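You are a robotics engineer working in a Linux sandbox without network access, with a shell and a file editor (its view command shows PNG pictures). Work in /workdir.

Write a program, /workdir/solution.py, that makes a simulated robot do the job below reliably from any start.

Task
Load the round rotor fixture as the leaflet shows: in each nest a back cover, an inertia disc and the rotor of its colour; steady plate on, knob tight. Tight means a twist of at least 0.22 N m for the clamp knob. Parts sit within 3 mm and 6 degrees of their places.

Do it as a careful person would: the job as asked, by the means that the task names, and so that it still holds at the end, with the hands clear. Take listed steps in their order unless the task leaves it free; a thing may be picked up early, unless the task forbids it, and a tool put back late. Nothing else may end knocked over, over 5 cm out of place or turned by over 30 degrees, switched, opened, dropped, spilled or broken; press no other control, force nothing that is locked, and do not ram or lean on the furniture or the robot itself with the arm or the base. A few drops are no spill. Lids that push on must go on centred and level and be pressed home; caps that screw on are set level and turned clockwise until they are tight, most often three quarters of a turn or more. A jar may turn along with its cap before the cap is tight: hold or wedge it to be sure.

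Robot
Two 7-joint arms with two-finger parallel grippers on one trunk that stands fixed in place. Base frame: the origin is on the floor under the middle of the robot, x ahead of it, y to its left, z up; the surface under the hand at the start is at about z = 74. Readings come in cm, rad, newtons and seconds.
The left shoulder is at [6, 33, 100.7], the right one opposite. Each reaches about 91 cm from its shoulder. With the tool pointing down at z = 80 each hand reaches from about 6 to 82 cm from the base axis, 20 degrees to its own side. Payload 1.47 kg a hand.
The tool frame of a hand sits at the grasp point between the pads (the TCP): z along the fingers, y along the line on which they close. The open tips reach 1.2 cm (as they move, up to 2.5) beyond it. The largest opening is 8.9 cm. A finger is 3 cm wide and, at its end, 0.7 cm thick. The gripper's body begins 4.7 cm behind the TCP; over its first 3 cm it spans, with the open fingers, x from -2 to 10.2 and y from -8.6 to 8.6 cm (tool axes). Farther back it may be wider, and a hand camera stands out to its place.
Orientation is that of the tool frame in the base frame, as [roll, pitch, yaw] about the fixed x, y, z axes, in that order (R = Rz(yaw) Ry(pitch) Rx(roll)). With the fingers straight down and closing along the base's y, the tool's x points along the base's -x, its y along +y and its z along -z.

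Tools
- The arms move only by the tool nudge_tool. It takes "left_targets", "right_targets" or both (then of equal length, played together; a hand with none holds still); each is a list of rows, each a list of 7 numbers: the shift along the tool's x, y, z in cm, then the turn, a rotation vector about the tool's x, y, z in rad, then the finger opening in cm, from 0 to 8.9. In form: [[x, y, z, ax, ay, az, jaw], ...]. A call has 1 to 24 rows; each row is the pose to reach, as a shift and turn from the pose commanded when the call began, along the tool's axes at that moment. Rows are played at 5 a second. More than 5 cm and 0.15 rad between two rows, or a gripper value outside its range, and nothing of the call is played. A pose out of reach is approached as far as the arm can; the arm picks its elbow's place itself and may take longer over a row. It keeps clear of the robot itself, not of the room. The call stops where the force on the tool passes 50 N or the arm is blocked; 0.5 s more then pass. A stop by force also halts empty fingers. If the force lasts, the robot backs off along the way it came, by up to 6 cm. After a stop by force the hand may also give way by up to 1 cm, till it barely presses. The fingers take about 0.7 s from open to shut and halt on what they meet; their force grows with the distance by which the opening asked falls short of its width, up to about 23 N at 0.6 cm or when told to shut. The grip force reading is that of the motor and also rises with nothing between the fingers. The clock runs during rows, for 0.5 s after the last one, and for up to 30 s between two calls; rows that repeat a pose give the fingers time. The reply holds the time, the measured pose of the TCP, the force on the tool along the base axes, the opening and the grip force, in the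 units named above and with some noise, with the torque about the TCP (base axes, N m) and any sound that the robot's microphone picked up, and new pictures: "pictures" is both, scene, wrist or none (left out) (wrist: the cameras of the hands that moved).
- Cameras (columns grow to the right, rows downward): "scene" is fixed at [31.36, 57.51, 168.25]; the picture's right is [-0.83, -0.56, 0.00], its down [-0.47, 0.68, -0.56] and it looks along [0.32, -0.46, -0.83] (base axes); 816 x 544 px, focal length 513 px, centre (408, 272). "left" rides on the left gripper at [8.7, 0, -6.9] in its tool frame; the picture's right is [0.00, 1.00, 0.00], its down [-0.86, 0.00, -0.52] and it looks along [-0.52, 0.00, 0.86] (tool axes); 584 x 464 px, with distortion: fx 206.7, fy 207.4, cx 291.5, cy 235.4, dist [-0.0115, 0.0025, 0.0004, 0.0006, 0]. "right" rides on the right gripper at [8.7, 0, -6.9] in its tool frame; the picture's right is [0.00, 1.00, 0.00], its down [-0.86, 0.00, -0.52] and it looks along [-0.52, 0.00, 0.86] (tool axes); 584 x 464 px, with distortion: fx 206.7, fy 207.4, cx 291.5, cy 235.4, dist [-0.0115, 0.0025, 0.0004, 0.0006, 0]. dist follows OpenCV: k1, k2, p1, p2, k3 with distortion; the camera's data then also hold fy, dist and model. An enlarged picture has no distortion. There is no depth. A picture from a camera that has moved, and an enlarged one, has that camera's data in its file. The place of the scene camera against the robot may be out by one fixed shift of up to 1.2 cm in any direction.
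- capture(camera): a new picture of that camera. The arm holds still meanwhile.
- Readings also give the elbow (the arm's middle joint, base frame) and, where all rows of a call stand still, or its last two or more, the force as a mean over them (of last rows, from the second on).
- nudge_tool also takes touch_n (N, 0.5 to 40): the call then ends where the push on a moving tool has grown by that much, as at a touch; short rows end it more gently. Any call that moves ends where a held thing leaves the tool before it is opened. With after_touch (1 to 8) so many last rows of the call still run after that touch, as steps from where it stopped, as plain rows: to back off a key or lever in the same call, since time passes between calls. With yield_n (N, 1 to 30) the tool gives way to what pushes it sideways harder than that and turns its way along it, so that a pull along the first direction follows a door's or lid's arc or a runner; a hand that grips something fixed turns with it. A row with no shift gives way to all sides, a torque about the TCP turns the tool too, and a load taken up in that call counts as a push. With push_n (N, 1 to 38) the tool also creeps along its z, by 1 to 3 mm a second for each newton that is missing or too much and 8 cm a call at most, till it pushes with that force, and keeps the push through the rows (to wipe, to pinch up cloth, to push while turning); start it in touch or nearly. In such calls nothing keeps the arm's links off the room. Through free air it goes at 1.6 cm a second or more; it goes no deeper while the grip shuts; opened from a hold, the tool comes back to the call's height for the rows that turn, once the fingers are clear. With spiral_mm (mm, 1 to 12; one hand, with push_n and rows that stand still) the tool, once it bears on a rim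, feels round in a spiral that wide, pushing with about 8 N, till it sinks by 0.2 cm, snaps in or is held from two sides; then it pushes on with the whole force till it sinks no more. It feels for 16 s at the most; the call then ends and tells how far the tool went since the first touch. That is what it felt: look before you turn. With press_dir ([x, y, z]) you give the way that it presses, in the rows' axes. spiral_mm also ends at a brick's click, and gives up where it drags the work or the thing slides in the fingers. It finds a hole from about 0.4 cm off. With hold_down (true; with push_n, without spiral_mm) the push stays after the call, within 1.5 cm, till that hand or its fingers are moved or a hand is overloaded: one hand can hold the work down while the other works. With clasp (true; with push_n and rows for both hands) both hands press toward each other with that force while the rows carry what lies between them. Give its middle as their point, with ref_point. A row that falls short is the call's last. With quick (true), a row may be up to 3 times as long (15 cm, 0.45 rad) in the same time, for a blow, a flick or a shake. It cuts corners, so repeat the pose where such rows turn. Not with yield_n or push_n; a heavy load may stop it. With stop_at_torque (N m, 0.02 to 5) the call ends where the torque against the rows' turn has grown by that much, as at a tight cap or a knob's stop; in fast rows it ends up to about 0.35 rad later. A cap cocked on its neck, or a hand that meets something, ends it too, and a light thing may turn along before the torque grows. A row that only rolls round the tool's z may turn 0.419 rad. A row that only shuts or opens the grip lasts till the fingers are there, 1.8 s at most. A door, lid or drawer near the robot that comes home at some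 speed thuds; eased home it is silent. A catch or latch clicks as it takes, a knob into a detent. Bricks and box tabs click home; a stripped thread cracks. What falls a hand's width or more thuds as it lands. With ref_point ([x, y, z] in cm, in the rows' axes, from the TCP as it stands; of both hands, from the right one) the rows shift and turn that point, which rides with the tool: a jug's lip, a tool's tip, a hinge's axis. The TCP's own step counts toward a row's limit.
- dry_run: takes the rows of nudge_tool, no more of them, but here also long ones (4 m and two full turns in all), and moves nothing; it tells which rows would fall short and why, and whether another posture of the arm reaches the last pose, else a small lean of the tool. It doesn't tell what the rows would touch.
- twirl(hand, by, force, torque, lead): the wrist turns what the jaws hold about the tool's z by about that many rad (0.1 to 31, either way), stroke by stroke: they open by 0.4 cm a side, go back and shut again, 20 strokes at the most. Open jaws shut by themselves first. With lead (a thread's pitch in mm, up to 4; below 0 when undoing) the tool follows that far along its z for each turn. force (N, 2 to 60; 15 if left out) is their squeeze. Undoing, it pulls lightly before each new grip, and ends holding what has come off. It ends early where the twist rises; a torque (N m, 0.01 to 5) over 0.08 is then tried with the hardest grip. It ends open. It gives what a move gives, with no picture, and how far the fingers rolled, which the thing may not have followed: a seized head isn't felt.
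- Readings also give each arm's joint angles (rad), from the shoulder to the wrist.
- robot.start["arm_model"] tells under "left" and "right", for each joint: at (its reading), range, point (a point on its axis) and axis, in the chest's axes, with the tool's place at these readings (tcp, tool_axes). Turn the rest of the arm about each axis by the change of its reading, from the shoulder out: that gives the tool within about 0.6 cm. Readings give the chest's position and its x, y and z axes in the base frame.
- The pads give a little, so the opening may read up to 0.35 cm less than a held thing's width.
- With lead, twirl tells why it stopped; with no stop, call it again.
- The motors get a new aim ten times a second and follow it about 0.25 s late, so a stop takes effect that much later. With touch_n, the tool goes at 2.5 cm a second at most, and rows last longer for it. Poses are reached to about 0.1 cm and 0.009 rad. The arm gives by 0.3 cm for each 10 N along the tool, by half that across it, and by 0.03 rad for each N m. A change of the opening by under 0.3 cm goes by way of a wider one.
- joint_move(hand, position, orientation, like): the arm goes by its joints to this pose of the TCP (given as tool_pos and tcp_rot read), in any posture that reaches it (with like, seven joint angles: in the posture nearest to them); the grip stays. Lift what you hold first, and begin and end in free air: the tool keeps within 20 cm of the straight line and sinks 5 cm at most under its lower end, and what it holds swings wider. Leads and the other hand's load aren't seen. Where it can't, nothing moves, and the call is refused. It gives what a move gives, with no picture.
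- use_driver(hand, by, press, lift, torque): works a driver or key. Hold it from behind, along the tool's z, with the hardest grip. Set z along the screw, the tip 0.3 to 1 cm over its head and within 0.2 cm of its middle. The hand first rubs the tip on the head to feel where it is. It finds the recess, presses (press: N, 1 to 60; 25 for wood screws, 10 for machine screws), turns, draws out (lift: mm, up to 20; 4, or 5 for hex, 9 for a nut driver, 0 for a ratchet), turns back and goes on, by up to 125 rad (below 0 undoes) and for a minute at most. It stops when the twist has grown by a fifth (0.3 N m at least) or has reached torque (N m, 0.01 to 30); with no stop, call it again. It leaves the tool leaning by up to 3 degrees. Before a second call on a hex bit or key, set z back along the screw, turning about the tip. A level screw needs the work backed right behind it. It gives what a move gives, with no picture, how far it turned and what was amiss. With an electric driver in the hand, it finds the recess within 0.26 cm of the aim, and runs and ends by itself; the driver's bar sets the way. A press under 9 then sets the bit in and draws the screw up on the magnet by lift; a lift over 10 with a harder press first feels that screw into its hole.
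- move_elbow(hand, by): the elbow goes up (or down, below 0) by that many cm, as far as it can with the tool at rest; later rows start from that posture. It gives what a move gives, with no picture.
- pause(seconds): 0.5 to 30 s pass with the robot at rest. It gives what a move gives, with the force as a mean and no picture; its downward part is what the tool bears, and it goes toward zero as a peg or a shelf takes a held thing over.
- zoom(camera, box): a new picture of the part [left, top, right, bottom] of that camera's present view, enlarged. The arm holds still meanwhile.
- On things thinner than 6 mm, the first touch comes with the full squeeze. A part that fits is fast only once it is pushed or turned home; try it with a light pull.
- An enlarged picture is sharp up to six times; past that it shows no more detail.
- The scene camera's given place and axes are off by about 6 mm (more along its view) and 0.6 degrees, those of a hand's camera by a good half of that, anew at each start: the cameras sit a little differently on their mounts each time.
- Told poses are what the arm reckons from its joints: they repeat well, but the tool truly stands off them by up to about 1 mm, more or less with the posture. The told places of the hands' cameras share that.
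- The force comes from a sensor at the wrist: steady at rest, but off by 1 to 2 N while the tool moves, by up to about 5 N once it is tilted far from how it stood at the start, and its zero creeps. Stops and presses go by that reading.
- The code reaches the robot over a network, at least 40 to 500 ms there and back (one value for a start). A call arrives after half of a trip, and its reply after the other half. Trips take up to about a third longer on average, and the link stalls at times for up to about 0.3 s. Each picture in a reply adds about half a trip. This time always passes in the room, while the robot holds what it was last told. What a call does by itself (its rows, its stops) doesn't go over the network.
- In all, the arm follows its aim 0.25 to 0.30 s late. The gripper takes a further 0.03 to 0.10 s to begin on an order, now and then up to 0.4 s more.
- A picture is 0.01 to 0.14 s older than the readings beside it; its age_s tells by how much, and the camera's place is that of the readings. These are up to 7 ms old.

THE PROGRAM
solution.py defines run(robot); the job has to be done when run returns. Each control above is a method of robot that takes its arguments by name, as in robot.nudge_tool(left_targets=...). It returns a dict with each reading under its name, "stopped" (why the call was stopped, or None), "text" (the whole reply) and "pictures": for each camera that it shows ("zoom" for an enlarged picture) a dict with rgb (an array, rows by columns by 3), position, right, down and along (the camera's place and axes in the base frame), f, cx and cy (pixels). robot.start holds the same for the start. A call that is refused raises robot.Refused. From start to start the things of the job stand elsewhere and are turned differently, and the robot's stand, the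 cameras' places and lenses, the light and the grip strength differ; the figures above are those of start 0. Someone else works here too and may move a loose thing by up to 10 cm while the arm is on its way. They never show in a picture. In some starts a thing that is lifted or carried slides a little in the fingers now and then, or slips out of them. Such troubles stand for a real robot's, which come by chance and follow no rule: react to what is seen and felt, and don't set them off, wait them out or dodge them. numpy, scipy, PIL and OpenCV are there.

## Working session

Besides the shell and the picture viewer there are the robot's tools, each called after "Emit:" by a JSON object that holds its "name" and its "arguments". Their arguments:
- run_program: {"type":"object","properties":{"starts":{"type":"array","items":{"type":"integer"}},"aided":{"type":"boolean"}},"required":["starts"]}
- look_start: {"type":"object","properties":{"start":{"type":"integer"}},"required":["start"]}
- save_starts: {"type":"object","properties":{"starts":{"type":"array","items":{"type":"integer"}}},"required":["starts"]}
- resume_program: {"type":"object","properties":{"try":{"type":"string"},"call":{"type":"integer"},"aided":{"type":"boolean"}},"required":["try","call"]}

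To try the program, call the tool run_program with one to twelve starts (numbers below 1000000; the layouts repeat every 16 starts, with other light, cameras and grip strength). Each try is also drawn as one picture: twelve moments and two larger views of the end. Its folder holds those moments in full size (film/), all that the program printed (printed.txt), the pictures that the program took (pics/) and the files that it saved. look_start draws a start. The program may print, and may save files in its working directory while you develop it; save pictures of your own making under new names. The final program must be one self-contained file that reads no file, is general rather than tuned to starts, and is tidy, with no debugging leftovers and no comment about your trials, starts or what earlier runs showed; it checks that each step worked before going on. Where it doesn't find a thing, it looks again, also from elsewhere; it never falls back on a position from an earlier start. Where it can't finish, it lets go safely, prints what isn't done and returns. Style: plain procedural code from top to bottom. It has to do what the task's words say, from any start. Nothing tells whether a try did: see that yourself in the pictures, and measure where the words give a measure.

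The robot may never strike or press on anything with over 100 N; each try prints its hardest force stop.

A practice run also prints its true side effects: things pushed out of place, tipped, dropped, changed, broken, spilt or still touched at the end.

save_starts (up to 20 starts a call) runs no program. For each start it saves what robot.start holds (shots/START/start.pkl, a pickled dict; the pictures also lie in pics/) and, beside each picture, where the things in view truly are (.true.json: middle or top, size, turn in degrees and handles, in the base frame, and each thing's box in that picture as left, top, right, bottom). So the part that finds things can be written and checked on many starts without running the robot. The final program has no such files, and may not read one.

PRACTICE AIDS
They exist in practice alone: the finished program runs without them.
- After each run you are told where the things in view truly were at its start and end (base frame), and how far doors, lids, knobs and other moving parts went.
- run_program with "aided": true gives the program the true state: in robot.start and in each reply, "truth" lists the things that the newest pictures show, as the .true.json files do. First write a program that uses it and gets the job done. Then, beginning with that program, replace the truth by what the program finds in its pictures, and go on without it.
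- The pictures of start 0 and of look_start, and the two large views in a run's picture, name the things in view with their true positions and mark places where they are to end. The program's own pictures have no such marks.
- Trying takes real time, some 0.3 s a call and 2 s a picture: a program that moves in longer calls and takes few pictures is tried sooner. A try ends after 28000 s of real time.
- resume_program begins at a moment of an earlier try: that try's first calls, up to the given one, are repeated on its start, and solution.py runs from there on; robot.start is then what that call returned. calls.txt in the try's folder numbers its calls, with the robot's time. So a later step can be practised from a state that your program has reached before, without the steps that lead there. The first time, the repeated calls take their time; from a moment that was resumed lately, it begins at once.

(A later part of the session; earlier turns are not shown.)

```bash
cd /workdir; cat dev/meas4.py dev/meas5.py dev/sheet.py show_truth.py
```

```text
import sys; sys.path.insert(0,'dev')
from vis0 import *
np.set_printoptions(precision=4,suppress=True,linewidth=150)
L=pickle.load(open('runs/004_start0/log.pkl','rb')); L6=pickle.load(open('runs/006_start0/log.pkl','rb'))
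CAL=np.load('/tmp/cal1.npy')
print([(i,e['tag']) for i,e in enumerate(L6)])
def run(V,shape,s0,poses,name,sp=.3):
    nv=len(V); ns=len(s0)
    def model(x,i):
        cam=mkcam(V[i]['pic'],CAL[0 if V[i]['h']=='left' else 1]); p=x[ns+4*i:ns+4*i+4]
        eye=turn([0,0,-p[3]])@(cam['C']-p[:3])
        return cam,place(shape(eye,x[:ns]),*p)
    x,obs=bundle(range(nv),model,np.r_[s0,np.ravel(poses)],np.r_[np.ones(ns)*sp,[1,1,.01,.1]*nv],(16,10,6,3,2,2))
    print(name,x[:ns]); print(x[ns:].reshape(-1,4)-poses)
    ims=[]
    for i in range(min(nv,4)):
        cam,m=model(x,i); ims.append(overlay(cam,m[0],None,obs[i][2])[:460])
    return np.hstack(ims)
def cover(eye,s):
    a,r,half,rb,zb,r2,r3=s
    p=[arc([i*a,j*a,0],r,DARK,14) for i in (-1,1) for j in (-1,1)]
    for k in range(4):
        R=turn([0,0,k*np.pi/2])
        if (R.T@eye)[0]<half: p.append(line(R@[half,-2.2,0],R@[half,2.2,0],WARM,12))
    p+=[arc([0,0,-zb],r2,DARK,20),arc([0,0,-zb],r3,BRIGHT,20)]
    return join(p)
def disc(eye,s):
    r1,r2,R,ch=s; a=np.arctan2(eye[1],eye[0])
    return join([arc([0,0,0],r1,BRIGHT,40),arc([0,0,0],r2,DARK,20,a-1.2,a+1.2),arc([0,0,-ch],R,DARK,30,a+1.7,a+4.6)]+([arc([0,0,-1.4+ch],R,DARK,20,a-1.1,a+1.1)] if np.hypot(*eye[:2])>4 else []))
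if __name__=='__main__':
    V=[L[i] for i in (11,10,12,13,14)]+[L6[i] for i in (4,5,0,1)]
    poses=np.array([[55.7,33.1,75.8,np.radians(-116)]]*7+[[66.7,22.5,75.8,np.radians(-89)]]*2)
    a=run(V,cover,[2.28,.26,2.85,1,.6,.83,.68],poses,'cover')
    V=[L[i] for i in (15,16,17,18,19)]+[L6[i] for i in (16,17,12,13)]
    poses=np.array([[33.9,33.3,75.4,0]]*7+[[59.3,18.4,75.4,0]]*2)
    b=run(V,disc,[.72,.59,2.1,.05],poses,'disc')
    cv2.imwrite('/tmp/a.png',np.vstack([a,b])[...,::-1])
import sys; sys.path.insert(0,'dev')
from meas4 import *
L7=pickle.load(open('runs/007_start0/log.pkl','rb'))
print([(i,e['tag']) for i,e in enumerate(L7)][15:])
def plate(eye,s):
    Rn,ro,ri,h,H,rb,rh=s; p=[]
    for k in range(3):
        b=k*2*np.pi/3; c=np.array([Rn*np.cos(b),Rn*np.sin(b),h]); a=np.arctan2(eye[1]-c[1],eye[0]-c[0])
        p+=[arc(c,ro,BRIGHT*0.5+WARM,24,b-2.3,b+2.3),arc(c,ri,DARK*.5-WARM,12,a-1.2,a+1.2)]
    p+=[arc([0,0,H],rb,DARK,24)]
    return join(p)
def knob(eye,s):
    ro,ri=s; a=np.arange(17)*np.pi/8; r=np.where(np.arange(17)%2,ri,ro); V=np.c_[r*np.cos(a),r*np.sin(a),0*a]; p=[]
    for A,B in zip(V[:-1],V[1:]):
        if np.cross(B-A,[0,0,1])@(eye-A)<0 and A[:2]@eye[:2]<0: p.append(line(A,B,DARK,5))
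    return join(p)
def knobf(eye,s):
    ro,ri=s; a=np.arange(17)*np.pi/8; r=np.where(np.arange(17)%2,ri,ro); V=np.c_[r*np.cos(a),r*np.sin(a),0*a]
    return join([line(A,B,DARK,5) for A,B in zip(V[:-1],V[1:]) if A[0]+B[0]>-1.2])
V=[L[i] for i in (24,27,28,29,25,26)]+[L7[-1]]
a=run(V,plate,[6.6,1.37,.72,.9,2.2,.6,1.6],np.array([[51.17,-22.49,74,np.radians(104)]]*7),'plate')
V=[L[34],L[35]]
b=run(V,knobf,[1.85,1.58],np.array([[77.3,-27.2,76.4,np.radians(-112)]]*2),'knob')
def rotor(col):
    def f(eye,s):
        rt,zb1,zb0,rs,rc=s; a=np.arctan2(eye[1],eye[0]); n=np.array([-np.sin(a),np.cos(a),0]); w=TINT[col]
        p=[arc([0,0,0],rt,w,20),arc([0,0,-zb0],rs,w,10,a-1,a+1),arc([0,0,-zb1],rs,-w,10,a-1,a+1)]
        p+=[line(rs*n-[0,0,zb0],rs*n-[0,0,zb1],w,6),line(-rs*n-[0,0,zb1],-rs*n-[0,0,zb0],w,6)]
        return join(p)
    return f
V=[L[31],L[30],L[33]]+[e for e in L7 if e['tag']=='rotor_pre'][:1]
c=run(V,rotor('yellow'),[.42,2.8,4.2,.6,1.43],np.array([[65.3,-22.3,87.1,0]]*4),'rotor')
cv2.imwrite('/tmp/a.png',np.hstack([a[:,584*2:584*3],b[:,:584],c[:,:584]])[...,::-1])
#!/usr/bin/env python3
import sys
from PIL import Image, ImageDraw
import os
out=sys.argv[1]; cols=int(sys.argv[2]); sc=float(sys.argv[3]); fs=sys.argv[4:]
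ims=[Image.open(f).convert('RGB') for f in fs]
ims=[i.resize((int(i.width*sc),int(i.height*sc)),Image.LANCZOS) for i in ims]
w=max(i.width for i in ims); h=max(i.height for i in ims)
W=Image.new('RGB',(w*cols,h*((len(ims)+cols-1)//cols)))
for k,(i,f) in enumerate(zip(ims,fs)):
    ImageDraw.Draw(i).text((2,2),os.path.basename(f),fill=(255,0,255))
    W.paste(i,((k%cols)*w,(k//cols)*h))
W.save(out)
import json, pickle, sys
for s in range(16):
    t = {}
    st = pickle.load(open(f'shots/{s}/start.pkl','rb'))
    seen=[]
    for c in ('scene','left','right'):
        for th in json.load(open(f'shots/{s}/pics/000_{c}.true.json'))['things']:
            k=(th['name'],tuple(th['centre']))
            t.setdefault(k,(th,[]))[1].append(c[0])
    print('start',s, st['left_tool_pos'], st['right_tool_pos'], st['chest position'], st['pictures']['scene']['position'], st['pictures']['scene']['f'], st['pictures']['left']['f'], st['pictures']['right']['f'])
    for k,(th,c) in sorted(t.items()):
        print('   ',th['name'],th['centre'],th['size'],th['yaw'],th['tilt'],th['foot_top_z'],''.join(c))
```

View /workdir/start0/pics/000_scene.png

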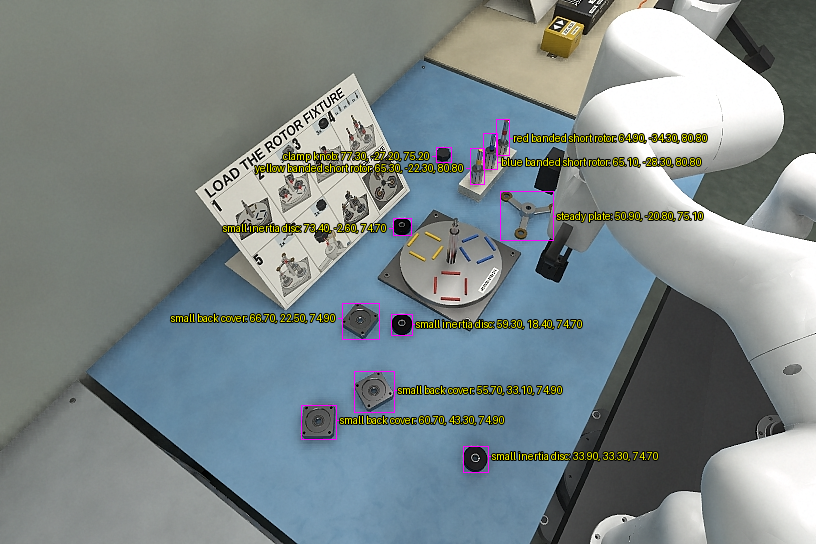

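```bash
cd /workdir; python3 show_truth.py | cut -c1-130 | head -150; ls runs/008_start0/film; cat runs/008_start0/printed.txt | cut -c1-220 | head -40
```

```text
start 0 [35.84, 15.68, 116.46] [35.4, -16.7, 118.64] [0.01, 0.0, 100.71] [ 31.36  57.51 168.25] 512.8 206.7 206.7
    blue banded short rotor [65.1, -28.3, 80.8] [2.9, 2.9, 12.5] -92.0 0 [74.6, 87.1] slr
    clamp knob [77.3, -27.2, 75.2] [3.5, 3.5, 2.4] -112.0 0 [74.0, 76.4] slr
    red banded short rotor [64.9, -34.3, 80.8] [2.9, 2.9, 12.5] -92.0 0 [74.6, 87.1] slr
    small back cover [55.7, 33.1, 74.9] [5.7, 5.7, 1.8] -116.0 0 [74.0, 75.8] slr
    small back cover [60.7, 43.3, 74.9] [5.7, 5.7, 1.8] -56.0 0 [74.0, 75.8] slr
    small back cover [66.7, 22.5, 74.9] [5.7, 5.7, 1.8] -89.0 0 [74.0, 75.8] slr
    small inertia disc [33.9, 33.3, 74.7] [4.2, 4.2, 1.4] 99.0 0 [74.0, 75.4] slr
    small inertia disc [59.3, 18.4, 74.7] [4.2, 4.2, 1.4] -73.0 0 [74.0, 75.4] slr
    small inertia disc [73.4, -2.6, 74.7] [4.2, 4.2, 1.4] -49.0 0 [74.0, 75.4] slr
    steady plate [50.9, -20.8, 75.1] [14.2, 12.7, 2.2] 14.0 0 [74.0, 76.2] slr
    yellow banded short rotor [65.3, -22.3, 80.8] [2.9, 2.9, 12.5] -92.0 0 [74.6, 87.1] slr
start 1 [36.46, 14.25, 117.42] [33.66, -61.97, 113.41] [-0.01, -0.0, 100.7] [ -4.56 134.96 189.92] 747.3 206.7 206.7
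    blue banded short rotor [67.1, -35.2, 80.8] [2.9, 2.9, 12.5] -104.0 0 [74.6, 87.1] slr
    clamp knob [43.4, -17.6, 75.2] [3.5, 3.5, 2.4] -68.0 0 [74.0, 76.4] slr
    red banded short rotor [65.7, -41.0, 80.8] [2.9, 2.9, 12.5] -104.0 0 [74.6, 87.1] slr
    small back cover [38.9, 39.5, 74.9] [5.7, 5.7, 1.8] -162.0 0 [74.0, 75.8] slr
    small back cover [42.4, 14.3, 74.9] [5.7, 5.7, 1.8] -84.0 0 [74.0, 75.8] slr
    small back cover [57.2, 14.2, 74.9] [5.7, 5.7, 1.8] -102.0 0 [74.0, 75.8] slr
    small inertia disc [39.6, 3.9, 74.7] [4.2, 4.2, 1.4] 141.0 0 [74.0, 75.4] slr
    small inertia disc [63.3, 38.2, 74.7] [4.2, 4.2, 1.4] 128.0 0 [74.0, 75.4] slr
    small inertia disc [67.9, 21.2, 74.7] [4.2, 4.2, 1.4] -87.0 0 [74.0, 75.4] slr
    steady plate [44.3, -38.5, 75.1] [14.2, 12.7, 2.2] -119.0 0 [74.0, 76.2] slr
    yellow banded short rotor [68.6, -29.4, 80.8] [2.9, 2.9, 12.5] -104.0 0 [74.6, 87.1] slr
start 2 [37.63, 10.82, 110.23] [40.08, -23.08, 110.67] [0.0, 0.01, 100.7] [ 27.42 -80.84 191.79] 688.9 206.7 206.7
    blue banded short rotor [70.7, -30.1, 80.8] [2.9, 2.9, 12.5] -99.0 0 [74.6, 87.1] slr
    clamp knob [42.0, -39.5, 75.2] [3.5, 3.5, 2.4] 14.0 0 [74.0, 76.4] slr
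    red banded short rotor [69.8, -36.0, 80.8] [2.9, 2.9, 12.5] -99.0 0 [74.6, 87.1] slr
    small back cover [57.2, 15.0, 74.9] [5.7, 5.7, 1.8] -78.0 0 [74.0, 75.8] slr
    small back cover [60.9, 41.7, 74.9] [5.7, 5.7, 1.8] -160.0 0 [74.0, 75.8] slr
    small back cover [62.2, 27.2, 74.9] [5.7, 5.7, 1.8] 72.0 0 [74.0, 75.8] slr
    small inertia disc [68.5, 13.5, 74.7] [4.2, 4.2, 1.4] -82.0 0 [74.0, 75.4] slr
    small inertia disc [71.9, 31.3, 74.7] [4.2, 4.2, 1.4] 147.0 0 [74.0, 75.4] slr
    small inertia disc [77.1, 7.1, 74.7] [4.2, 4.2, 1.4] 101.0 0 [74.0, 75.4] slr
    steady plate [50.9, -26.7, 75.1] [14.2, 12.7, 2.2] -168.0 0 [74.0, 76.2] slr
    yellow banded short rotor [71.6, -24.2, 80.8] [2.9, 2.9, 12.5] -99.0 0 [74.6, 87.1] slr
start 3 [36.77, 13.47, 116.39] [43.71, -24.87, 110.4] [-0.01, -0.0, 100.69] [ 35.31  75.39 146.27] 555.4 206.7 206.7
    blue banded short rotor [69.3, -28.1, 80.8] [2.9, 2.9, 12.5] -82.0 0 [74.6, 87.1] slr
    clamp knob [48.5, -36.0, 75.2] [3.5, 3.5, 2.4] 3.0 0 [74.0, 76.4] slr
    red banded short rotor [70.1, -34.1, 80.8] [2.9, 2.9, 12.5] -82.0 0 [74.6, 87.1] slr
    short rotor holder [69.3, -28.1, 75.4] [18.0, 6.0, 2.9] -82.0 0 [74.0, 76.9] slr
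    small back cover [43.2, 18.9, 74.9] [5.7, 5.7, 1.8] -112.0 0 [74.0, 75.8] slr
    small back cover [49.3, 32.2, 74.9] [5.7, 5.7, 1.8] -88.0 0 [74.0, 75.8] slr
    small back cover [52.7, 20.4, 74.9] [5.7, 5.7, 1.8] -72.0 0 [74.0, 75.8] slr
    small inertia disc [42.1, 5.7, 74.7] [4.2, 4.2, 1.4] -45.0 0 [74.0, 75.4] slr
    small inertia disc [63.5, 20.9, 74.7] [4.2, 4.2, 1.4] -109.0 0 [74.0, 75.4] slr
    small inertia disc [63.5, 39.3, 74.7] [4.2, 4.2, 1.4] 121.0 0 [74.0, 75.4] slr
    steady plate [36.9, -12.8, 75.1] [14.2, 12.7, 2.2] 145.0 0 [74.0, 76.2] slr
    yellow banded short rotor [68.5, -22.2, 80.8] [2.9, 2.9, 12.5] -82.0 0 [74.6, 87.1] slr
start 4 [37.45, 11.37, 110.1] [33.73, -61.95, 115.47] [0.0, 0.01, 100.7] [  9.44  63.45 208.68] 712.1 206.7 206.7
    blue banded short rotor [70.0, -28.1, 80.8] [2.9, 2.9, 12.5] -88.0 0 [74.6, 87.1] slr
    clamp knob [54.2, -42.6, 75.2] [3.5, 3.5, 2.4] 173.0 0 [74.0, 76.4] slr
    red banded short rotor [70.2, -34.1, 80.8] [2.9, 2.9, 12.5] -88.0 0 [74.6, 87.1] slr
    small back cover [51.7, 43.1, 74.9] [5.7, 5.7, 1.8] 128.0 0 [74.0, 75.8] slr
    small back cover [52.2, 18.3, 74.9] [5.7, 5.7, 1.8] -62.0 0 [74.0, 75.8] slr
    small back cover [68.3, 27.1, 74.9] [5.7, 5.7, 1.8] -148.0 0 [74.0, 75.8] slr
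    small inertia disc [54.4, 32.9, 74.7] [4.2, 4.2, 1.4] -17.0 0 [74.0, 75.4] slr
    small inertia disc [64.2, 17.7, 74.7] [4.2, 4.2, 1.4] -61.0 0 [74.0, 75.4] slr
    small inertia disc [71.9, 18.1, 74.7] [4.2, 4.2, 1.4] -59.0 0 [74.0, 75.4] slr
    steady plate [34.4, -25.7, 75.1] [14.2, 12.7, 2.2] 127.0 0 [74.0, 76.2] slr
    yellow banded short rotor [69.7, -22.1, 80.8] [2.9, 2.9, 12.5] -88.0 0 [74.6, 87.1] slr
start 5 [36.56, 14.13, 111.78] [34.58, -18.41, 112.92] [-0.0, -0.0, 100.69] [ 22.82  76.43 148.85] 544.4 206.7 206.7
    blue banded short rotor [67.3, -22.6, 80.8] [2.9, 2.9, 12.5] -74.0 0 [74.6, 87.1] slr
    clamp knob [55.6, -48.2, 75.2] [3.5, 3.5, 2.4] 38.0 0 [74.0, 76.4] slr
    red banded short rotor [68.9, -28.4, 80.8] [2.9, 2.9, 12.5] -74.0 0 [74.6, 87.1] slr
    small back cover [51.6, 20.1, 74.9] [5.7, 5.7, 1.8] -84.0 0 [74.0, 75.8] slr
    small back cover [52.1, 32.0, 74.9] [5.7, 5.7, 1.8] -68.0 0 [74.0, 75.8] slr
    small back cover [54.1, 45.3, 74.9] [5.7, 5.7, 1.8] -9.0 0 [74.0, 75.8] slr
    small inertia disc [37.0, 35.4, 74.7] [4.2, 4.2, 1.4] 134.0 0 [74.0, 75.4] slr
    small inertia disc [66.9, 19.2, 74.7] [4.2, 4.2, 1.4] -170.0 0 [74.0, 75.4] slr
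    small inertia disc [72.9, 27.7, 74.7] [4.2, 4.2, 1.4] -121.0 0 [74.0, 75.4] slr
    steady plate [47.5, -28.9, 75.1] [14.2, 12.7, 2.2] 29.0 0 [74.0, 76.2] slr
    yellow banded short rotor [65.7, -16.8, 80.8] [2.9, 2.9, 12.5] -74.0 0 [74.6, 87.1] slr
start 6 [36.58, 14.24, 116.73] [32.38, -63.14, 117.29] [-0.01, 0.01, 100.71] [ 52.77 -80.21 176.25] 552.5 206.7 206.7
    blue banded short rotor [75.0, -32.8, 80.8] [2.9, 2.9, 12.5] -103.0 0 [74.6, 87.1] slr
    clamp knob [56.1, -49.8, 75.2] [3.5, 3.5, 2.4] -138.0 0 [74.0, 76.4] slr
    red banded short rotor [73.7, -38.7, 80.8] [2.9, 2.9, 12.5] -103.0 0 [74.6, 87.1] slr
    small back cover [54.0, 13.2, 74.9] [5.7, 5.7, 1.8] -92.0 0 [74.0, 75.8] slr
    small back cover [54.8, 23.9, 74.9] [5.7, 5.7, 1.8] 113.0 0 [74.0, 75.8] slr
    small back cover [72.4, 38.4, 74.9] [5.7, 5.7, 1.8] -176.0 0 [74.0, 75.8] slr
    small inertia disc [49.4, 39.2, 74.7] [4.2, 4.2, 1.4] 154.0 0 [74.0, 75.4] slr
    small inertia disc [66.5, 27.3, 74.7] [4.2, 4.2, 1.4] -97.0 0 [74.0, 75.4] slr
    small inertia disc [67.6, 14.6, 74.7] [4.2, 4.2, 1.4] -59.0 0 [74.0, 75.4] slr
    steady plate [55.2, -24.8, 75.1] [14.2, 12.7, 2.2] 106.0 0 [74.0, 76.2] slr
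    yellow banded short rotor [76.4, -27.0, 80.8] [2.9, 2.9, 12.5] -103.0 0 [74.6, 87.1] slr
start 7 [37.58, 11.11, 113.04] [30.86, -64.41, 115.96] [0.03, -0.0, 100.7] [  -3.43 -122.34  224.54] 747.3 206.7 206.7
    blue banded short rotor [65.2, -32.4, 80.8] [2.9, 2.9, 12.5] -70.0 0 [74.6, 87.1] slr
    clamp knob [69.8, -49.1, 75.2] [3.5, 3.5, 2.4] 30.0 0 [74.0, 76.4] slr
    red banded short rotor [67.2, -38.1, 80.8] [2.9, 2.9, 12.5] -70.0 0 [74.6, 87.1] slr
    small back cover [54.4, 9.2, 74.9] [5.7, 5.7, 1.8] 22.0 0 [74.0, 75.8] slr
    small back cover [63.7, 30.6, 74.9] [5.7, 5.7, 1.8] 16.0 0 [74.0, 75.8] slr
    small back cover [63.9, 8.9, 74.9] [5.7, 5.7, 1.8] -65.0 0 [74.0, 75.8] slr
    small inertia disc [42.1, 28.3, 74.7] [4.2, 4.2, 1.4] -139.0 0 [74.0, 75.4] slr
    small inertia disc [66.1, 20.6, 74.7] [4.2, 4.2, 1.4] -70.0 0 [74.0, 75.4] slr
    small inertia disc [74.3, 12.3, 74.7] [4.2, 4.2, 1.4] -162.0 0 [74.0, 75.4] slr
    steady plate [40.5, -31.5, 75.1] [14.2, 12.7, 2.2] 54.0 0 [74.0, 76.2] slr
    yellow banded short rotor [63.1, -26.8, 80.8] [2.9, 2.9, 12.5] -70.0 0 [74.6, 87.1] slr
start 8 [36.01, 15.42, 114.45] [34.17, -61.48, 113.9] [0.0, -0.01, 100.71] [ 31.49  53.93 170.02] 563.5 206.7 206.7
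    blue banded short rotor [74.0, -29.6, 80.8] [2.9, 2.9, 12.5] -70.0 0 [74.6, 87.1] slr
    clamp knob [59.8, -20.6, 75.2] [3.5, 3.5, 2.4] -92.0 0 [74.0, 76.4] slr
    red banded short rotor [76.0, -35.3, 80.8] [2.9, 2.9, 12.5] -70.0 0 [74.6, 87.1] slr
    small back cover [51.7, 13.6, 74.9] [5.7, 5.7, 1.8] -92.0 0 [74.0, 75.8] slr
    small back cover [59.4, 32.2, 74.9] [5.7, 5.7, 1.8] -100.0 0 [74.0, 75.8] slr
    small back cover [66.2, 13.9, 74.9] [5.7, 5.7, 1.8] -130.0 0 [74.0, 75.8] slr
    small inertia disc [45.7, -10.8, 74.7] [4.2, 4.2, 1.4] 175.0 0 [74.0, 75.4] slr
    small inertia disc [74.4, 25.3, 74.7] [4.2, 4.2, 1.4] -119.0 0 [74.0, 75.4] slr
    small inertia disc [77.2, 34.1, 74.7] [4.2, 4.2, 1.4] 170.0 0 [74.0, 75.4] slr
    steady plate [44.9, -25.9, 75.1] [14.2, 12.7, 2.2] 68.0 0 [74.0, 76.2] slr
    yellow banded short rotor [71.9, -24.0, 80.8] [2.9, 2.9, 12.5] -70.0 0 [74.6, 87.1] slr
start 9 [36.58, 14.04, 117.16] [35.43, -16.67, 117.13] [-0.01, 0.01, 100.71] [ 21.05  55.64 158.04] 584.5 206.7 206.7
    blue banded short rotor [63.4, -27.5, 80.8] [2.9, 2.9, 12.5] -80.0 0 [74.6, 87.1] slr
    clamp knob [60.3, -42.4, 75.2] [3.5, 3.5, 2.4] 20.0 0 [74.0, 76.4] slr
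    red banded short rotor [64.5, -33.4, 80.8] [2.9, 2.9, 12.5] -80.0 0 [74.6, 87.1] slr
    small back cover [46.4, 22.0, 74.9] [5.7, 5.7, 1.8] -81.0 0 [74.0, 75.8] slr
    small back cover [59.2, 35.4, 74.9] [5.7, 5.7, 1.8] 175.0 0 [74.0, 75.8] slr
    small back cover [67.6, 15.5, 74.9] [5.7, 5.7, 1.8] -60.0 0 [74.0, 75.8] slr
    small inertia disc [34.3, 22.7, 74.7] [4.2, 4.2, 1.4] -148.0 0 [74.0, 75.4] slr
    small inertia disc [56.9, 12.2, 74.7] [4.2, 4.2, 1.4] 106.0 0 [74.0, 75.4] slr
    small inertia disc [69.1, 25.9, 74.7] [4.2, 4.2, 1.4] -122.0 0 [74.0, 75.4] slr
    steady plate [42.4, -27.1, 75.1] [14.2, 12.7, 2.2] 165.0 0 [74.0, 76.2] slr
    yellow banded short rotor [62.3, -21.6, 80.8] [2.9, 2.9, 12.5] -80.0 0 [74.6, 87.1] slr
start 10 [39.39, 24.18, 109.55] [38.57, -56.36, 110.2] [-0.01, 0.0, 100.71] [-31.82 -91.51 224.83] 747.3 206.7 206.7
    blue banded short rotor [62.0, -20.0, 80.8] [2.9, 2.9, 12.5] -110.0 0 [74.6, 87.1] slr
    clamp knob [46.5, -22.2, 75.2] [3.5, 3.5, 2.4] -127.0 0 [74.0, 76.4] slr
    red banded short rotor [60.0, -25.7, 80.8] [2.9, 2.9, 12.5] -110.0 0 [74.6, 87.1] slr
    small back cover [51.8, 29.7, 74.9] [5.7, 5.7, 1.8] -116.0 0 [74.0, 75.8] slr
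    small back cover [56.1, 50.6, 74.9] [5.7, 5.7, 1.8] -150.0 0 [74.0, 75.8] slr
    small back cover [72.2, 31.1, 74.9] [5.7, 5.7, 1.8] -103.0 0 [74.0, 75.8] slr
    small inertia disc [44.9, 51.5, 74.7] [4.2, 4.2, 1.4] 15.0 0 [74.0, 75.4] slr
    small inertia disc [60.6, 28.7, 74.7] [4.2, 4.2, 1.4] -57.0 0 [74.0, 75.4] slr
    small inertia disc [73.4, 20.1, 74.7] [4.2, 4.2, 1.4] 107.0 0 [74.0, 75.4] slr
    steady plate [46.6, -7.8, 75.1] [14.2, 12.7, 2.2] -3.0 0 [74.0, 76.2] slr
    yellow banded short rotor [64.0, -14.4, 80.8] [2.9, 2.9, 12.5] -110.0 0 [74.6, 87.1] slr
start 11 [36.02, 15.37, 118.07] [37.0, -12.74, 119.01] [-0.0, -0.0, 100.69] [ 51.61 -78.51 163.48] 518.2 206.7 206.7
    blue banded short rotor [62.1, -25.0, 80.8] [2.9, 2.9, 12.5] -100.0 0 [74.6, 87.1] slr
    clamp knob [50.5, -18.3, 75.2] [3.5, 3.5, 2.4] 7.0 0 [74.0, 76.4] slr
    red banded short rotor [61.1, -30.9, 80.8] [2.9, 2.9, 12.5] -100.0 0 [74.6, 87.1] slr
    small back cover [50.5, 23.1, 74.9] [5.7, 5.7, 1.8] -122.0 0 [74.0, 75.8] slr
    small back cover [56.4, 38.2, 74.9] [5.7, 5.7, 1.8] -78.0 0 [74.0, 75.8] slr
    small back cover [72.6, 22.5, 74.9] [5.7, 5.7, 1.8] 7.0 0 [74.0, 75.8] slr
    small inertia disc [60.1, 21.1, 74.7] [4.2, 4.2, 1.4] 178.0 0 [74.0, 75.4] slr
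    small inertia disc [64.9, 29.0, 74.7] [4.2, 4.2, 1.4] -88.0 0 [74.0, 75.4] slr
    small inertia disc [65.3, 40.2, 74.7] [4.2, 4.2, 1.4] -44.0 0 [74.0, 75.4] slr
    steady plate [64.4, -45.1, 75.1] [14.2, 12.7, 2.2] -158.0 0 [74.0, 76.2] slr
    yellow banded short rotor [63.2, -19.1, 80.8] [2.9, 2.9, 12.5] -100.0 0 [74.6, 87.1] slr
start 12 [37.02, 12.82, 116.14] [35.45, -16.63, 118.48] [-0.01, 0.02, 100.71] [ 18.33  78.97 147.04] 558.3 206.7 206.7
    blue banded short rotor [69.9, -21.5, 80.8] [2.9, 2.9, 12.5] -114.0 0 [74.6, 87.1] slr
    clamp knob [65.7, -36.6, 75.2] [3.5, 3.5, 2.4] 8.0 0 [74.0, 76.4] slr
    red banded short rotor [67.4, -27.0, 80.8] [2.9, 2.9, 12.5] -114.0 0 [74.6, 87.1] slr
    small back cover [41.8, 17.5, 74.9] [5.7, 5.7, 1.8] -83.0 0 [74.0, 75.8] slr
00_115s.png
01_129s.png
02_155s.png
03_176s.png
04_208s.png
05_233s.png
06_306s.png
07_349s.png
08_393s.png
09_437s.png
10_539s.png
11_614s.png
fine [0.03 0.01 0.05] [-0.03  0.   -0.06]
grip right t 407.2 [ 51.19 -22.41  77.47] az 44.0 z [-0.0047  0.0005] q [0.5, 0.33, -0.27, 2.26, 0.16, 0.58, -0.65] F [-0.2, -0.6, -0.3] [0.12, 0.03, 0.02] gap 3.36 22.5
STOP stopped in row 10 (right hand): the held thing left the tool; the comm
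lift right t 410.0 [ 51.11 -22.42  92.91] az 44.0 z [ 0.0146 -0.0007] q [0.52, 0.01, -0.29, 2.14, 0.0, 0.97, -0.54] F [0.4, -0.1, 1.0] [0.02, 0.06, 0.0] gap 0.0 17.5
fine [-0.03 -0.05 -0.07] [ 0.03 -0.04  0.06]
mid right t 417.6 [58.35  0.55 93.27] az 60.0 z [-0.0029 -0.0018] q [0.64, 0.56, -0.1, 1.38, 0.05, 1.22, -0.51] F [-0.1, -0.4, -0.5] [0.05, -0.03, 0.02] gap 0.0 17.7
STOP stopped in row 5 (right hand): the force on the tool changed by as muc
seat right t 419.5 [58.36  0.55 93.08] az 60.0 z [-0.0029 -0.0018] q [0.64, 0.56, -0.1, 1.38, 0.05, 1.21, -0.51] F [0.0, -0.6, 0.1] [0.04, 0.05, 0.01] gap 0.0 17.5
grip right t 421.1 [58.36  0.49 93.04] az 60.0 z [0.0039 0.0035] q [0.64, 0.55, -0.1, 1.4, 0.05, 1.19, -0.51] F [0.1, -0.4, -0.5] [0.05, 0.02, 0.01] gap 4.48 0.0
[{'name': 'rotor fixture leaflet', 'centre': [89.2, 7.1, 87.3], 'size': [42.0, 19.3, 26.5], 'yaw': -94.0, 'tilt': 0, 'foot_top_z': [74.0, 100.5]}, {'name': 'short rotor holder', 'centre': [65.1, -28.3, 75.4], 'size': [18
truth {'name': 'clamp knob', 'centre': [77.3, -27.2, 75.2], 'size': [3.5, 3.5, 2.4], 'yaw': -112.0, 'tilt': 0, 'foot_top_z': [74.0, 76.4]}
fine [ 0.02  0.02 -0.09] [ 0.07 -0.03  0.08]
grip right t 432.5 [ 77.38 -27.25  77.49] az 0.7 z [ 0.002  -0.0036] q [0.18, 1.2, -0.25, 0.73, 0.24, 1.23, -0.01] F [0.1, -0.4, -0.7] [0.07, 0.02, 0.0] gap 3.49 22.4
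fine [0.02 0.11 0.17] [ 0.08  0.03 -0.09]
STOP stopped in row 8 (right hand): the force on the tool changed by as muc
seat right t 446.5 [58.52  0.55 93.29] az 30.3 z [0.0025 0.0056] q [0.7, 0.56, -0.18, 1.38, 0.11, 1.2, -0.02] F [3.3, 1.5, -0.5] [0.07, 0.01, 0.02] gap 3.49 23.2
truth {'name': 'clamp knob', 'centre': [58.5, 0.5, 90.9], 'size': [3.5, 3.5, 2.4], 'yaw': -82.0, 'tilt': 0, 'foot_top_z': [89.7, 92.1]}
None | ['fingers rolled: 12.008\nstrokes: 5']
twirl right t 489.1 [58.47  0.51 92.9 ] az -117.7 z [0.0105 0.0058] q [0.84, 0.57, -0.37, 1.4, 0.21, 1.19, 2.5] F [-0.1, -0.7, -0.5] [0.1, 0.0, 0.01] gap 5.19 0.0
truth {'name': 'clamp knob', 'centre': [58.5, 0.5, 90.7], 'size': [3.5, 3.5, 2.4], 'yaw': -49.0, 'tilt': 0, 'foot_top_z': [89.5, 91.9]}
None | ['fingers rolled: 12.008\nstrokes: 5']
twirl right t 539.4 [58.45  0.57 92.7 ] az -85.7 z [ 0.0177 -0.0007] q [0.7, 0.55, -0.18, 1.41, 0.09, 1.17, 2.01] F [0.1, -0.6, -0.2] [0.1, 0.03, 0.01] gap 5.19 0.0
truth {'name': 'clamp knob', 'centre': [58.5, 0.5, 90.5], 'size': [3.5, 3.5, 2.4], 'yaw': -17.0, 'tilt': 0, 'foot_top_z': [89.3, 91.7]}
None | ['fingers rolled: 12.008\nstrokes: 5']
twirl right t 589.2 [58.44  0.52 92.47] az -53.7 z [0.0265 0.0021] q [0.61, 0.54, -0.05, 1.43, 0.02, 1.15, 1.5] F [0.0, -0.4, -0.3] [0.07, 0.01, 0.01] gap 5.19 0.1
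truth {'name': 'clamp knob', 'centre': [58.5, 0.5, 90.2], 'size': [3.5, 3.5, 2.4], 'yaw': 16.0, 'tilt': 0, 'foot_top_z': [89.0, 91.4]}
the twist at the wrist rose to the torque asked for | ['fingers rolled: 1.501\nstrokes: 3\nstopped: the twist at the wrist rose to the torque asked for']
twirl right t 613.5 [58.46  0.52 92.51] az 71.2 z [0.0253 0.0041] q [0.34, 0.56, 0.31, 1.43, -0.19, 1.16, -0.56] F [0.0, -0.5, -0.6] [0.07, 0.02, 0.01] gap 5.19 0.1
truth {'name': 'clamp knob', 'centre': [58.5, 0.5, 90.2], 'size': [3.5, 3.5, 2.4], 'yaw': -82.0, 'tilt': 0, 'foot_top_z': [89.0, 91.4]}
```

```bash
cd /workdir; python3 dev/sheet.py /tmp/a.png 3 0.7 runs/008_start0/film/0[5-9]*.png runs/008_start0/film/10*.png; python3 -c "
from PIL import Image; print(Image.open('/tmp/a.png').size)"; python3 show_truth.py | cut -c1-130 | tail -48; tail -50 runs/007_start0/calls.txt | cut -c1-200
```

```text
(1344, 560)
start 12 [37.02, 12.82, 116.14] [35.45, -16.63, 118.48] [-0.01, 0.02, 100.71] [ 18.33  78.97 147.04] 558.3 206.7 206.7
    blue banded short rotor [69.9, -21.5, 80.8] [2.9, 2.9, 12.5] -114.0 0 [74.6, 87.1] slr
    clamp knob [65.7, -36.6, 75.2] [3.5, 3.5, 2.4] 8.0 0 [74.0, 76.4] slr
    red banded short rotor [67.4, -27.0, 80.8] [2.9, 2.9, 12.5] -114.0 0 [74.6, 87.1] slr
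    small back cover [41.8, 17.5, 74.9] [5.7, 5.7, 1.8] -83.0 0 [74.0, 75.8] slr
    small back cover [50.6, 42.8, 74.9] [5.7, 5.7, 1.8] -58.0 0 [74.0, 75.8] slr
    small back cover [52.7, 23.5, 74.9] [5.7, 5.7, 1.8] -108.0 0 [74.0, 75.8] slr
    small inertia disc [62.0, 24.6, 74.7] [4.2, 4.2, 1.4] -48.0 0 [74.0, 75.4] slr
    small inertia disc [64.2, 34.8, 74.7] [4.2, 4.2, 1.4] 124.0 0 [74.0, 75.4] slr
    small inertia disc [74.2, 12.1, 74.7] [4.2, 4.2, 1.4] -173.0 0 [74.0, 75.4] slr
    steady plate [47.3, -23.1, 75.1] [14.2, 12.7, 2.2] 63.0 0 [74.0, 76.2] slr
    yellow banded short rotor [72.4, -16.1, 80.8] [2.9, 2.9, 12.5] -114.0 0 [74.6, 87.1] slr
start 13 [34.86, 17.8, 110.83] [38.07, -57.04, 111.08] [-0.01, 0.0, 100.69] [ 13.79 -61.42 172.49] 727.8 206.7 206.7
    blue banded short rotor [64.9, -19.1, 80.8] [2.9, 2.9, 12.5] -107.0 0 [74.6, 87.1] slr
    clamp knob [53.0, -32.6, 75.2] [3.5, 3.5, 2.4] 144.0 0 [74.0, 76.4] slr
    red banded short rotor [63.1, -24.8, 80.8] [2.9, 2.9, 12.5] -107.0 0 [74.6, 87.1] slr
    small back cover [47.5, 48.7, 74.9] [5.7, 5.7, 1.8] -24.0 0 [74.0, 75.8] slr
    small back cover [52.0, 25.5, 74.9] [5.7, 5.7, 1.8] 116.0 0 [74.0, 75.8] slr
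    small back cover [58.5, 38.3, 74.9] [5.7, 5.7, 1.8] -85.0 0 [74.0, 75.8] slr
    small inertia disc [45.3, 37.3, 74.7] [4.2, 4.2, 1.4] 107.0 0 [74.0, 75.4] slr
    small inertia disc [57.2, 48.1, 74.7] [4.2, 4.2, 1.4] -103.0 0 [74.0, 75.4] slr
    small inertia disc [69.6, 29.6, 74.7] [4.2, 4.2, 1.4] 63.0 0 [74.0, 75.4] slr
    steady plate [38.3, -15.4, 75.1] [14.2, 12.7, 2.2] -46.0 0 [74.0, 76.2] slr
    yellow banded short rotor [66.6, -13.3, 80.8] [2.9, 2.9, 12.5] -107.0 0 [74.6, 87.1] slr
start 14 [38.16, 8.92, 111.67] [33.35, -20.55, 117.68] [0.01, -0.0, 100.69] [ 15.   105.37 164.81] 747.3 206.7 206.7
    blue banded short rotor [64.1, -29.0, 80.8] [2.9, 2.9, 12.5] -70.0 0 [74.6, 87.1] slr
    clamp knob [48.5, -49.5, 75.2] [3.5, 3.5, 2.4] 33.0 0 [74.0, 76.4] slr
    red banded short rotor [66.2, -34.6, 80.8] [2.9, 2.9, 12.5] -70.0 0 [74.6, 87.1] slr
    small back cover [44.2, 17.5, 74.9] [5.7, 5.7, 1.8] -108.0 0 [74.0, 75.8] slr
    small back cover [59.6, 21.9, 74.9] [5.7, 5.7, 1.8] -135.0 0 [74.0, 75.8] slr
    small back cover [65.4, 41.5, 74.9] [5.7, 5.7, 1.8] 26.0 0 [74.0, 75.8] slr
    small inertia disc [61.3, 33.2, 74.7] [4.2, 4.2, 1.4] 58.0 0 [74.0, 75.4] slr
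    small inertia disc [68.7, 20.4, 74.7] [4.2, 4.2, 1.4] 95.0 0 [74.0, 75.4] slr
    small inertia disc [75.9, -3.2, 74.7] [4.2, 4.2, 1.4] -90.0 0 [74.0, 75.4] slr
    steady plate [34.8, -8.1, 75.1] [14.2, 12.7, 2.2] 12.0 0 [74.0, 76.2] slr
    yellow banded short rotor [62.1, -23.4, 80.8] [2.9, 2.9, 12.5] -70.0 0 [74.6, 87.1] slr
start 15 [36.51, 14.03, 113.89] [33.03, -21.1, 116.09] [0.01, 0.01, 100.71] [ 21.11 -62.46 147.37] 602.6 206.7 206.7
    blue banded short rotor [69.5, -30.5, 80.8] [2.9, 2.9, 12.5] -75.0 0 [74.6, 87.1] slr
    clamp knob [54.9, -31.5, 75.2] [3.5, 3.5, 2.4] -32.0 0 [74.0, 76.4] slr
    red banded short rotor [71.0, -36.3, 80.8] [2.9, 2.9, 12.5] -75.0 0 [74.6, 87.1] slr
    small back cover [58.3, 20.0, 74.9] [5.7, 5.7, 1.8] -76.0 0 [74.0, 75.8] slr
    small back cover [60.0, 39.3, 74.9] [5.7, 5.7, 1.8] -157.0 0 [74.0, 75.8] slr
    small back cover [70.9, 29.4, 74.9] [5.7, 5.7, 1.8] -81.0 0 [74.0, 75.8] slr
    small inertia disc [43.1, 16.0, 74.7] [4.2, 4.2, 1.4] -151.0 0 [74.0, 75.4] slr
    small inertia disc [49.8, 32.6, 74.7] [4.2, 4.2, 1.4] 136.0 0 [74.0, 75.4] slr
    small inertia disc [76.0, 11.7, 74.7] [4.2, 4.2, 1.4] -125.0 0 [74.0, 75.4] slr
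    steady plate [43.4, -25.4, 75.1] [14.2, 12.7, 2.2] -96.0 0 [74.0, 76.2] slr
    yellow banded short rotor [68.0, -24.7, 80.8] [2.9, 2.9, 12.5] -75.0 0 [74.6, 87.1] slr
158 276.7 s nudge_tool
159 276.8 s zoom
160 295.8 s nudge_tool
161 298.3 s nudge_tool
162 299.5 s nudge_tool
163 299.7 s zoom
164 300.7 s nudge_tool
165 303.2 s nudge_tool
166 303.3 s zoom
167 304.5 s nudge_tool
168 305.6 s nudge_tool
169 306.4 s nudge_tool
170 307.9 s nudge_tool
171 308.1 s zoom
172 310.6 s nudge_tool
173 312.1 s nudge_tool
174 312.3 s zoom
175 316.4 s nudge_tool
176 316.6 s zoom
177 318.1 s nudge_tool
178 319.0 s nudge_tool
179 319.1 s zoom
180 338.1 s nudge_tool
181 339.7 s nudge_tool
182 340.9 s nudge_tool
183 341.1 s zoom
184 342.2 s nudge_tool
185 346.3 s nudge_tool
186 346.4 s zoom
187 347.7 s nudge_tool
188 348.8 s nudge_tool
189 349.8 s nudge_tool
190 351.3 s nudge_tool
191 351.4 s zoom
192 354.0 s nudge_tool
193 355.6 s nudge_tool
194 355.7 s zoom
195 359.9 s nudge_tool
196 360.0 s zoom
197 361.6 s nudge_tool
198 362.4 s nudge_tool
199 362.6 s zoom
200 381.7 s nudge_tool
201 383.4 s nudge_tool
202 384.4 s nudge_tool
203 384.6 s zoom
204 385.7 s nudge_tool
205 389.7 s nudge_tool
206 391.2 s nudge_tool
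207 391.4 s zoom
```

View /tmp/a.png

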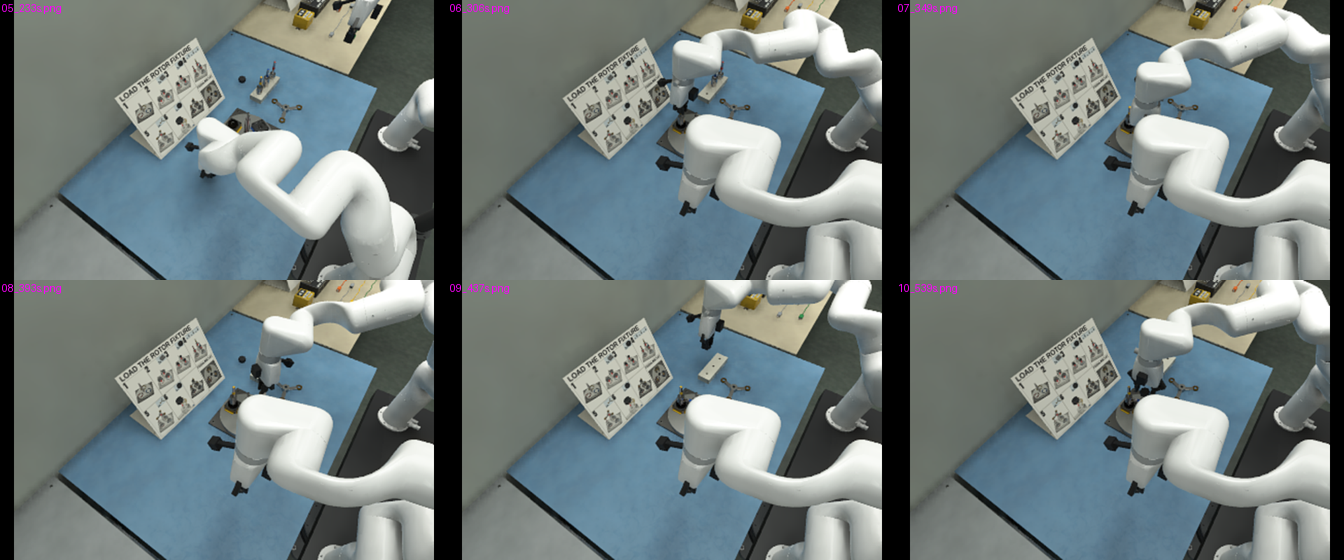

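```bash
cd /workdir; cat > solution.py <<'EOF'
import numpy as np
from scipy.spatial.transform import Rotation as Rot
S={}; CMD={}
def upd(r):
    S.update({k:v for k,v in r.items() if k!='pictures'}); return r
def axes(q): return Rot.from_euler('xyz',q[3:]).as_matrix()
def meas(h):
    q=np.r_[S[h+'_tool_pos'],S[h+'_tcp_rot']]
    if h in CMD: q[3:]+=2*np.pi*np.round((CMD[h][3:]-q[3:])/2/np.pi)
    return q
def go(robot,h,q,step=4,hold=0,**kw):
    q=np.array(q,float); a=CMD[h]
    n=max(1,int(np.ceil(max(np.linalg.norm((q-a)[:3])/step,abs(q-a)[3:].sum()/0.14))))
    W=[a+(q-a)*i/n for i in range(1,n+1)]+[q]*hold
    for k in range(0,len(W),24):
        a=CMD[h]; R=axes(a)
        rows=[list(map(float,np.r_[R.T@(w-a)[:3],Rot.from_matrix(R.T@axes(w)).as_rotvec(),5])) for w in W[k:k+24]]
        r=upd(robot.nudge_tool(**{h+'_targets':rows},**kw)); CMD[h]=W[k:k+24][-1]
    return r
def err(h,tag):
    e=meas(h)-CMD[h]; print(tag,'t%.1f'%S['time'],e[:3].round(2),e[3:].round(3))
def run(robot):
    upd(robot.start); h='left'
    CMD[h]=np.r_[S[h+'_tool_pos'],np.pi,0,-np.pi]
    T=np.array([62,8,96,np.pi,0,0]); r=go(robot,h,T); print(r['text']); err(h,'first')
    upd(robot.pause(seconds=1)); err(h,' pause'); upd(robot.pause(seconds=3)); err(h,' pause')
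    for d in ([3,0,0],[-3,0,0],[0,3,0],[0,-3,0],[0,0,3],[0,0,3],[.2,0,0],[0,.2,0]):
        go(robot,h,T+np.r_[d,0,0,0]); go(robot,h,T,step=1); err(h,str(d)); upd(robot.pause(seconds=1)); err(h,'  pause')
    for i in range(4):
        go(robot,h,T-np.r_[0,0,.5*i+.5,0,0,0],step=.25,touch_n=5); err(h,'down')
    for i in range(6):
        go(robot,h,CMD[h]+np.r_[.05,0,0,0,0,0]); err(h,'x step')
    for i in range(6):
        go(robot,h,CMD[h]+np.r_[0,.05,0,0,0,0]); err(h,'y step')
    z=robot.zoom(camera=h,box=[100,50,300,150])['pictures']['zoom']; print({k:(v if k!='rgb' else v.shape) for k,v in z.items()})
    z=robot.zoom(camera=h,box=[100,50,200,250])['pictures']['zoom']; print({k:(v if k!='rgb' else v.shape) for k,v in z.items()})
    z=robot.capture(camera=h)['pictures'][h]; print({k:(v if k!='rgb' else v.shape) for k,v in z.items()})
    print(meas(h))
    print(robot.dry_run(left_targets=[[15,0,0,0,0,0,5]])['text'])
EOF
```

```text
(no output)
```

Emit:
{"name": "run_program", "arguments": {"starts": [0]}}

```text
start 0: the program ran to its end; ended at 58 s after 47 calls; force stops 0; side effects: none; picture: runs/009_start0/film.png
truly, at the start (base frame, cm): small back cover middle [66.7, 22.5, 74.9], turned -89.0 degrees; small inertia disc middle [73.4, -2.6, 74.7], turned -49.0 degrees; red banded short rotor middle [64.9, -34.3, 80.8], turned -92.0 degrees; small back cover middle [55.7, 33.1, 74.9], turned -116.0 degrees; small inertia disc middle [59.3, 18.4, 74.7], turned -73.0 degrees; yellow banded short rotor middle [65.3, -22.3, 80.8], turned -92.0 degrees; small back cover middle [60.7, 43.3, 74.9], turned -56.0 degrees; small inertia disc middle [33.9, 33.3, 74.7], turned 99.0 degrees; blue banded short rotor middle [65.1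, -28.3, 80.8], turned -92.0 degrees; steady plate middle [50.9, -20.8, 75.1], turned 14.0 degrees; clamp knob middle [77.3, -27.2, 75.2], turned -112.0 degrees
truly, at the end (base frame, cm): small back cover middle [66.7, 22.5, 74.9], turned -89.0 degrees; small inertia disc middle [73.4, -2.6, 74.7], turned -49.0 degrees; red banded short rotor middle [64.9, -34.3, 80.8], turned -92.0 degrees; small back cover middle [55.7, 33.1, 74.9], turned -116.0 degrees; small inertia disc middle [59.3, 18.4, 74.7], turned -73.0 degrees; yellow banded short rotor middle [65.3, -22.3, 80.8], turned -92.0 degrees; small back cover middle [60.7, 43.3, 74.9], turned -56.0 degrees; small inertia disc middle [33.9, 33.3, 74.7], turned 99.0 degrees; blue banded short rotor middle [65.1, -28.3, 80.8], turned -92.0 degrees; steady plate middle [50.9, -20.8, 75.1], turned 14.0 degrees; clamp knob middle [77.3, -27.2, 75.2], turned -112.0 degrees; rotor fixture leaflet middle [89.2, 7.1, 87.3], turned -94.0 degrees; short rotor holder middle [65.1, -28.3, 75.4], turned -92.0 degrees
02] [-0.002  0.002 -0.003]
  pause t31.6 [ 0.01 -0.1   0.02] [-0.004  0.    -0.001]
[0, 0, 3] t33.7 [-0.05 -0.08  0.09] [-0.004  0.    -0.003]
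  pause t35.4 [-0.05 -0.08  0.08] [-0.004  0.    -0.001]
[0.2, 0, 0] t37.1 [ 0.04 -0.08  0.02] [-0.004  0.    -0.001]
  pause t38.7 [ 0.04 -0.1   0.02] [-0.004  0.    -0.003]
[0, 0.2, 0] t40.5 [ 0.04 -0.09  0.04] [-0.002  0.    -0.003]
  pause t42.1 [ 0.04 -0.08  0.04] [-0.004  0.    -0.003]
down t43.2 [-0.02 -0.12  0.  ] [-0.004  0.    -0.001]
down t44.3 [ 0.   -0.1   0.08] [-0.002  0.002 -0.003]
down t45.3 [ 0.   -0.11  0.  ] [-0.002  0.002 -0.003]
down t46.4 [ 0.03 -0.1  -0.03] [-0.002  0.002 -0.003]
x step t47.4 [-0.01 -0.11  0.02] [-0.004  0.    -0.001]
x step t48.2 [ 0.03 -0.11  0.  ] [-0.002  0.002 -0.001]
x step t49.1 [-0.04 -0.11  0.03] [-0.004  0.    -0.001]
x step t50.0 [ 0.04 -0.15  0.04] [-0.004  0.    -0.003]
x step t50.9 [-0.02 -0.14  0.04] [-0.004  0.    -0.001]
x step t51.7 [ 0.   -0.07  0.05] [-0.004  0.    -0.003]
y step t52.6 [ 0.   -0.12  0.05] [-0.002  0.    -0.003]
y step t53.5 [ 0.   -0.17  0.05] [-0.002  0.    -0.001]
y step t54.4 [-0.05 -0.13  0.02] [-0.002  0.    -0.003]
y step t55.2 [ 0.04 -0.12  0.02] [-0.004  0.    -0.003]
y step t56.1 [-0.02 -0.07  0.03] [-0.002  0.    -0.001]
y step t57.0 [-0.01 -0.13  0.05] [-0.004  0.    -0.003]
{'position': array([ 70.81,   8.14, 100.91]), 'right': array([-0.0022, -1.    ,  0.0018]), 'down': array([-0.8563,  0.0028,  0.5164]), 'along': array([-5.164e-01, -4.000e-04, -8.563e-01]), 'f': 594.7, 'cx': 559.4, 'cy': 623.5, 'age_s': 0.098, 'rgb': (462, 584, 3)}
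{'position': array([ 70.81,   8.14, 100.91]), 'right': array([-0.0022, -1.    ,  0.0018]), 'down': array([-0.8563,  0.0028,  0.5164]), 'along': array([-5.164e-01, -4.000e-04, -8.563e-01]), 'f': 472.3, 'cx': 619.0, 'cy': 428.5, 'age_s': 0.084, 'rgb': (462, 584, 3)}
{'position': array([ 70.81,   8.14, 100.91]), 'right': array([-0.0022, -1.    ,  0.0018]), 'down': array([-0.8563,  0.0028,  0.5164]), 'along': array([-5.164e-01, -4.000e-04, -8.563e-01]), 'f': 206.7, 'cx': 291.5, 'cy': 235.4, 'fy': 207.4, 'dist': array([-0.0115,  0.0025,  0.0004,  0.0006,  0.    ]), 'model': 'radial', 'age_s': 0.094, 'rgb': (464, 584, 3)}
[ 6.229e+01  8.170e+00  9.405e+01  3.138e+00  0.000e+00 -3.000e-03]
left hand would fall short: row 1 (row 1: the arm is stretched; short by 5.9 cm and 0.0 rad; no clear posture reaches the last pose from here; it does with the tool turned by [0.0, -0.524, 0.0] rad about the base axes)
```

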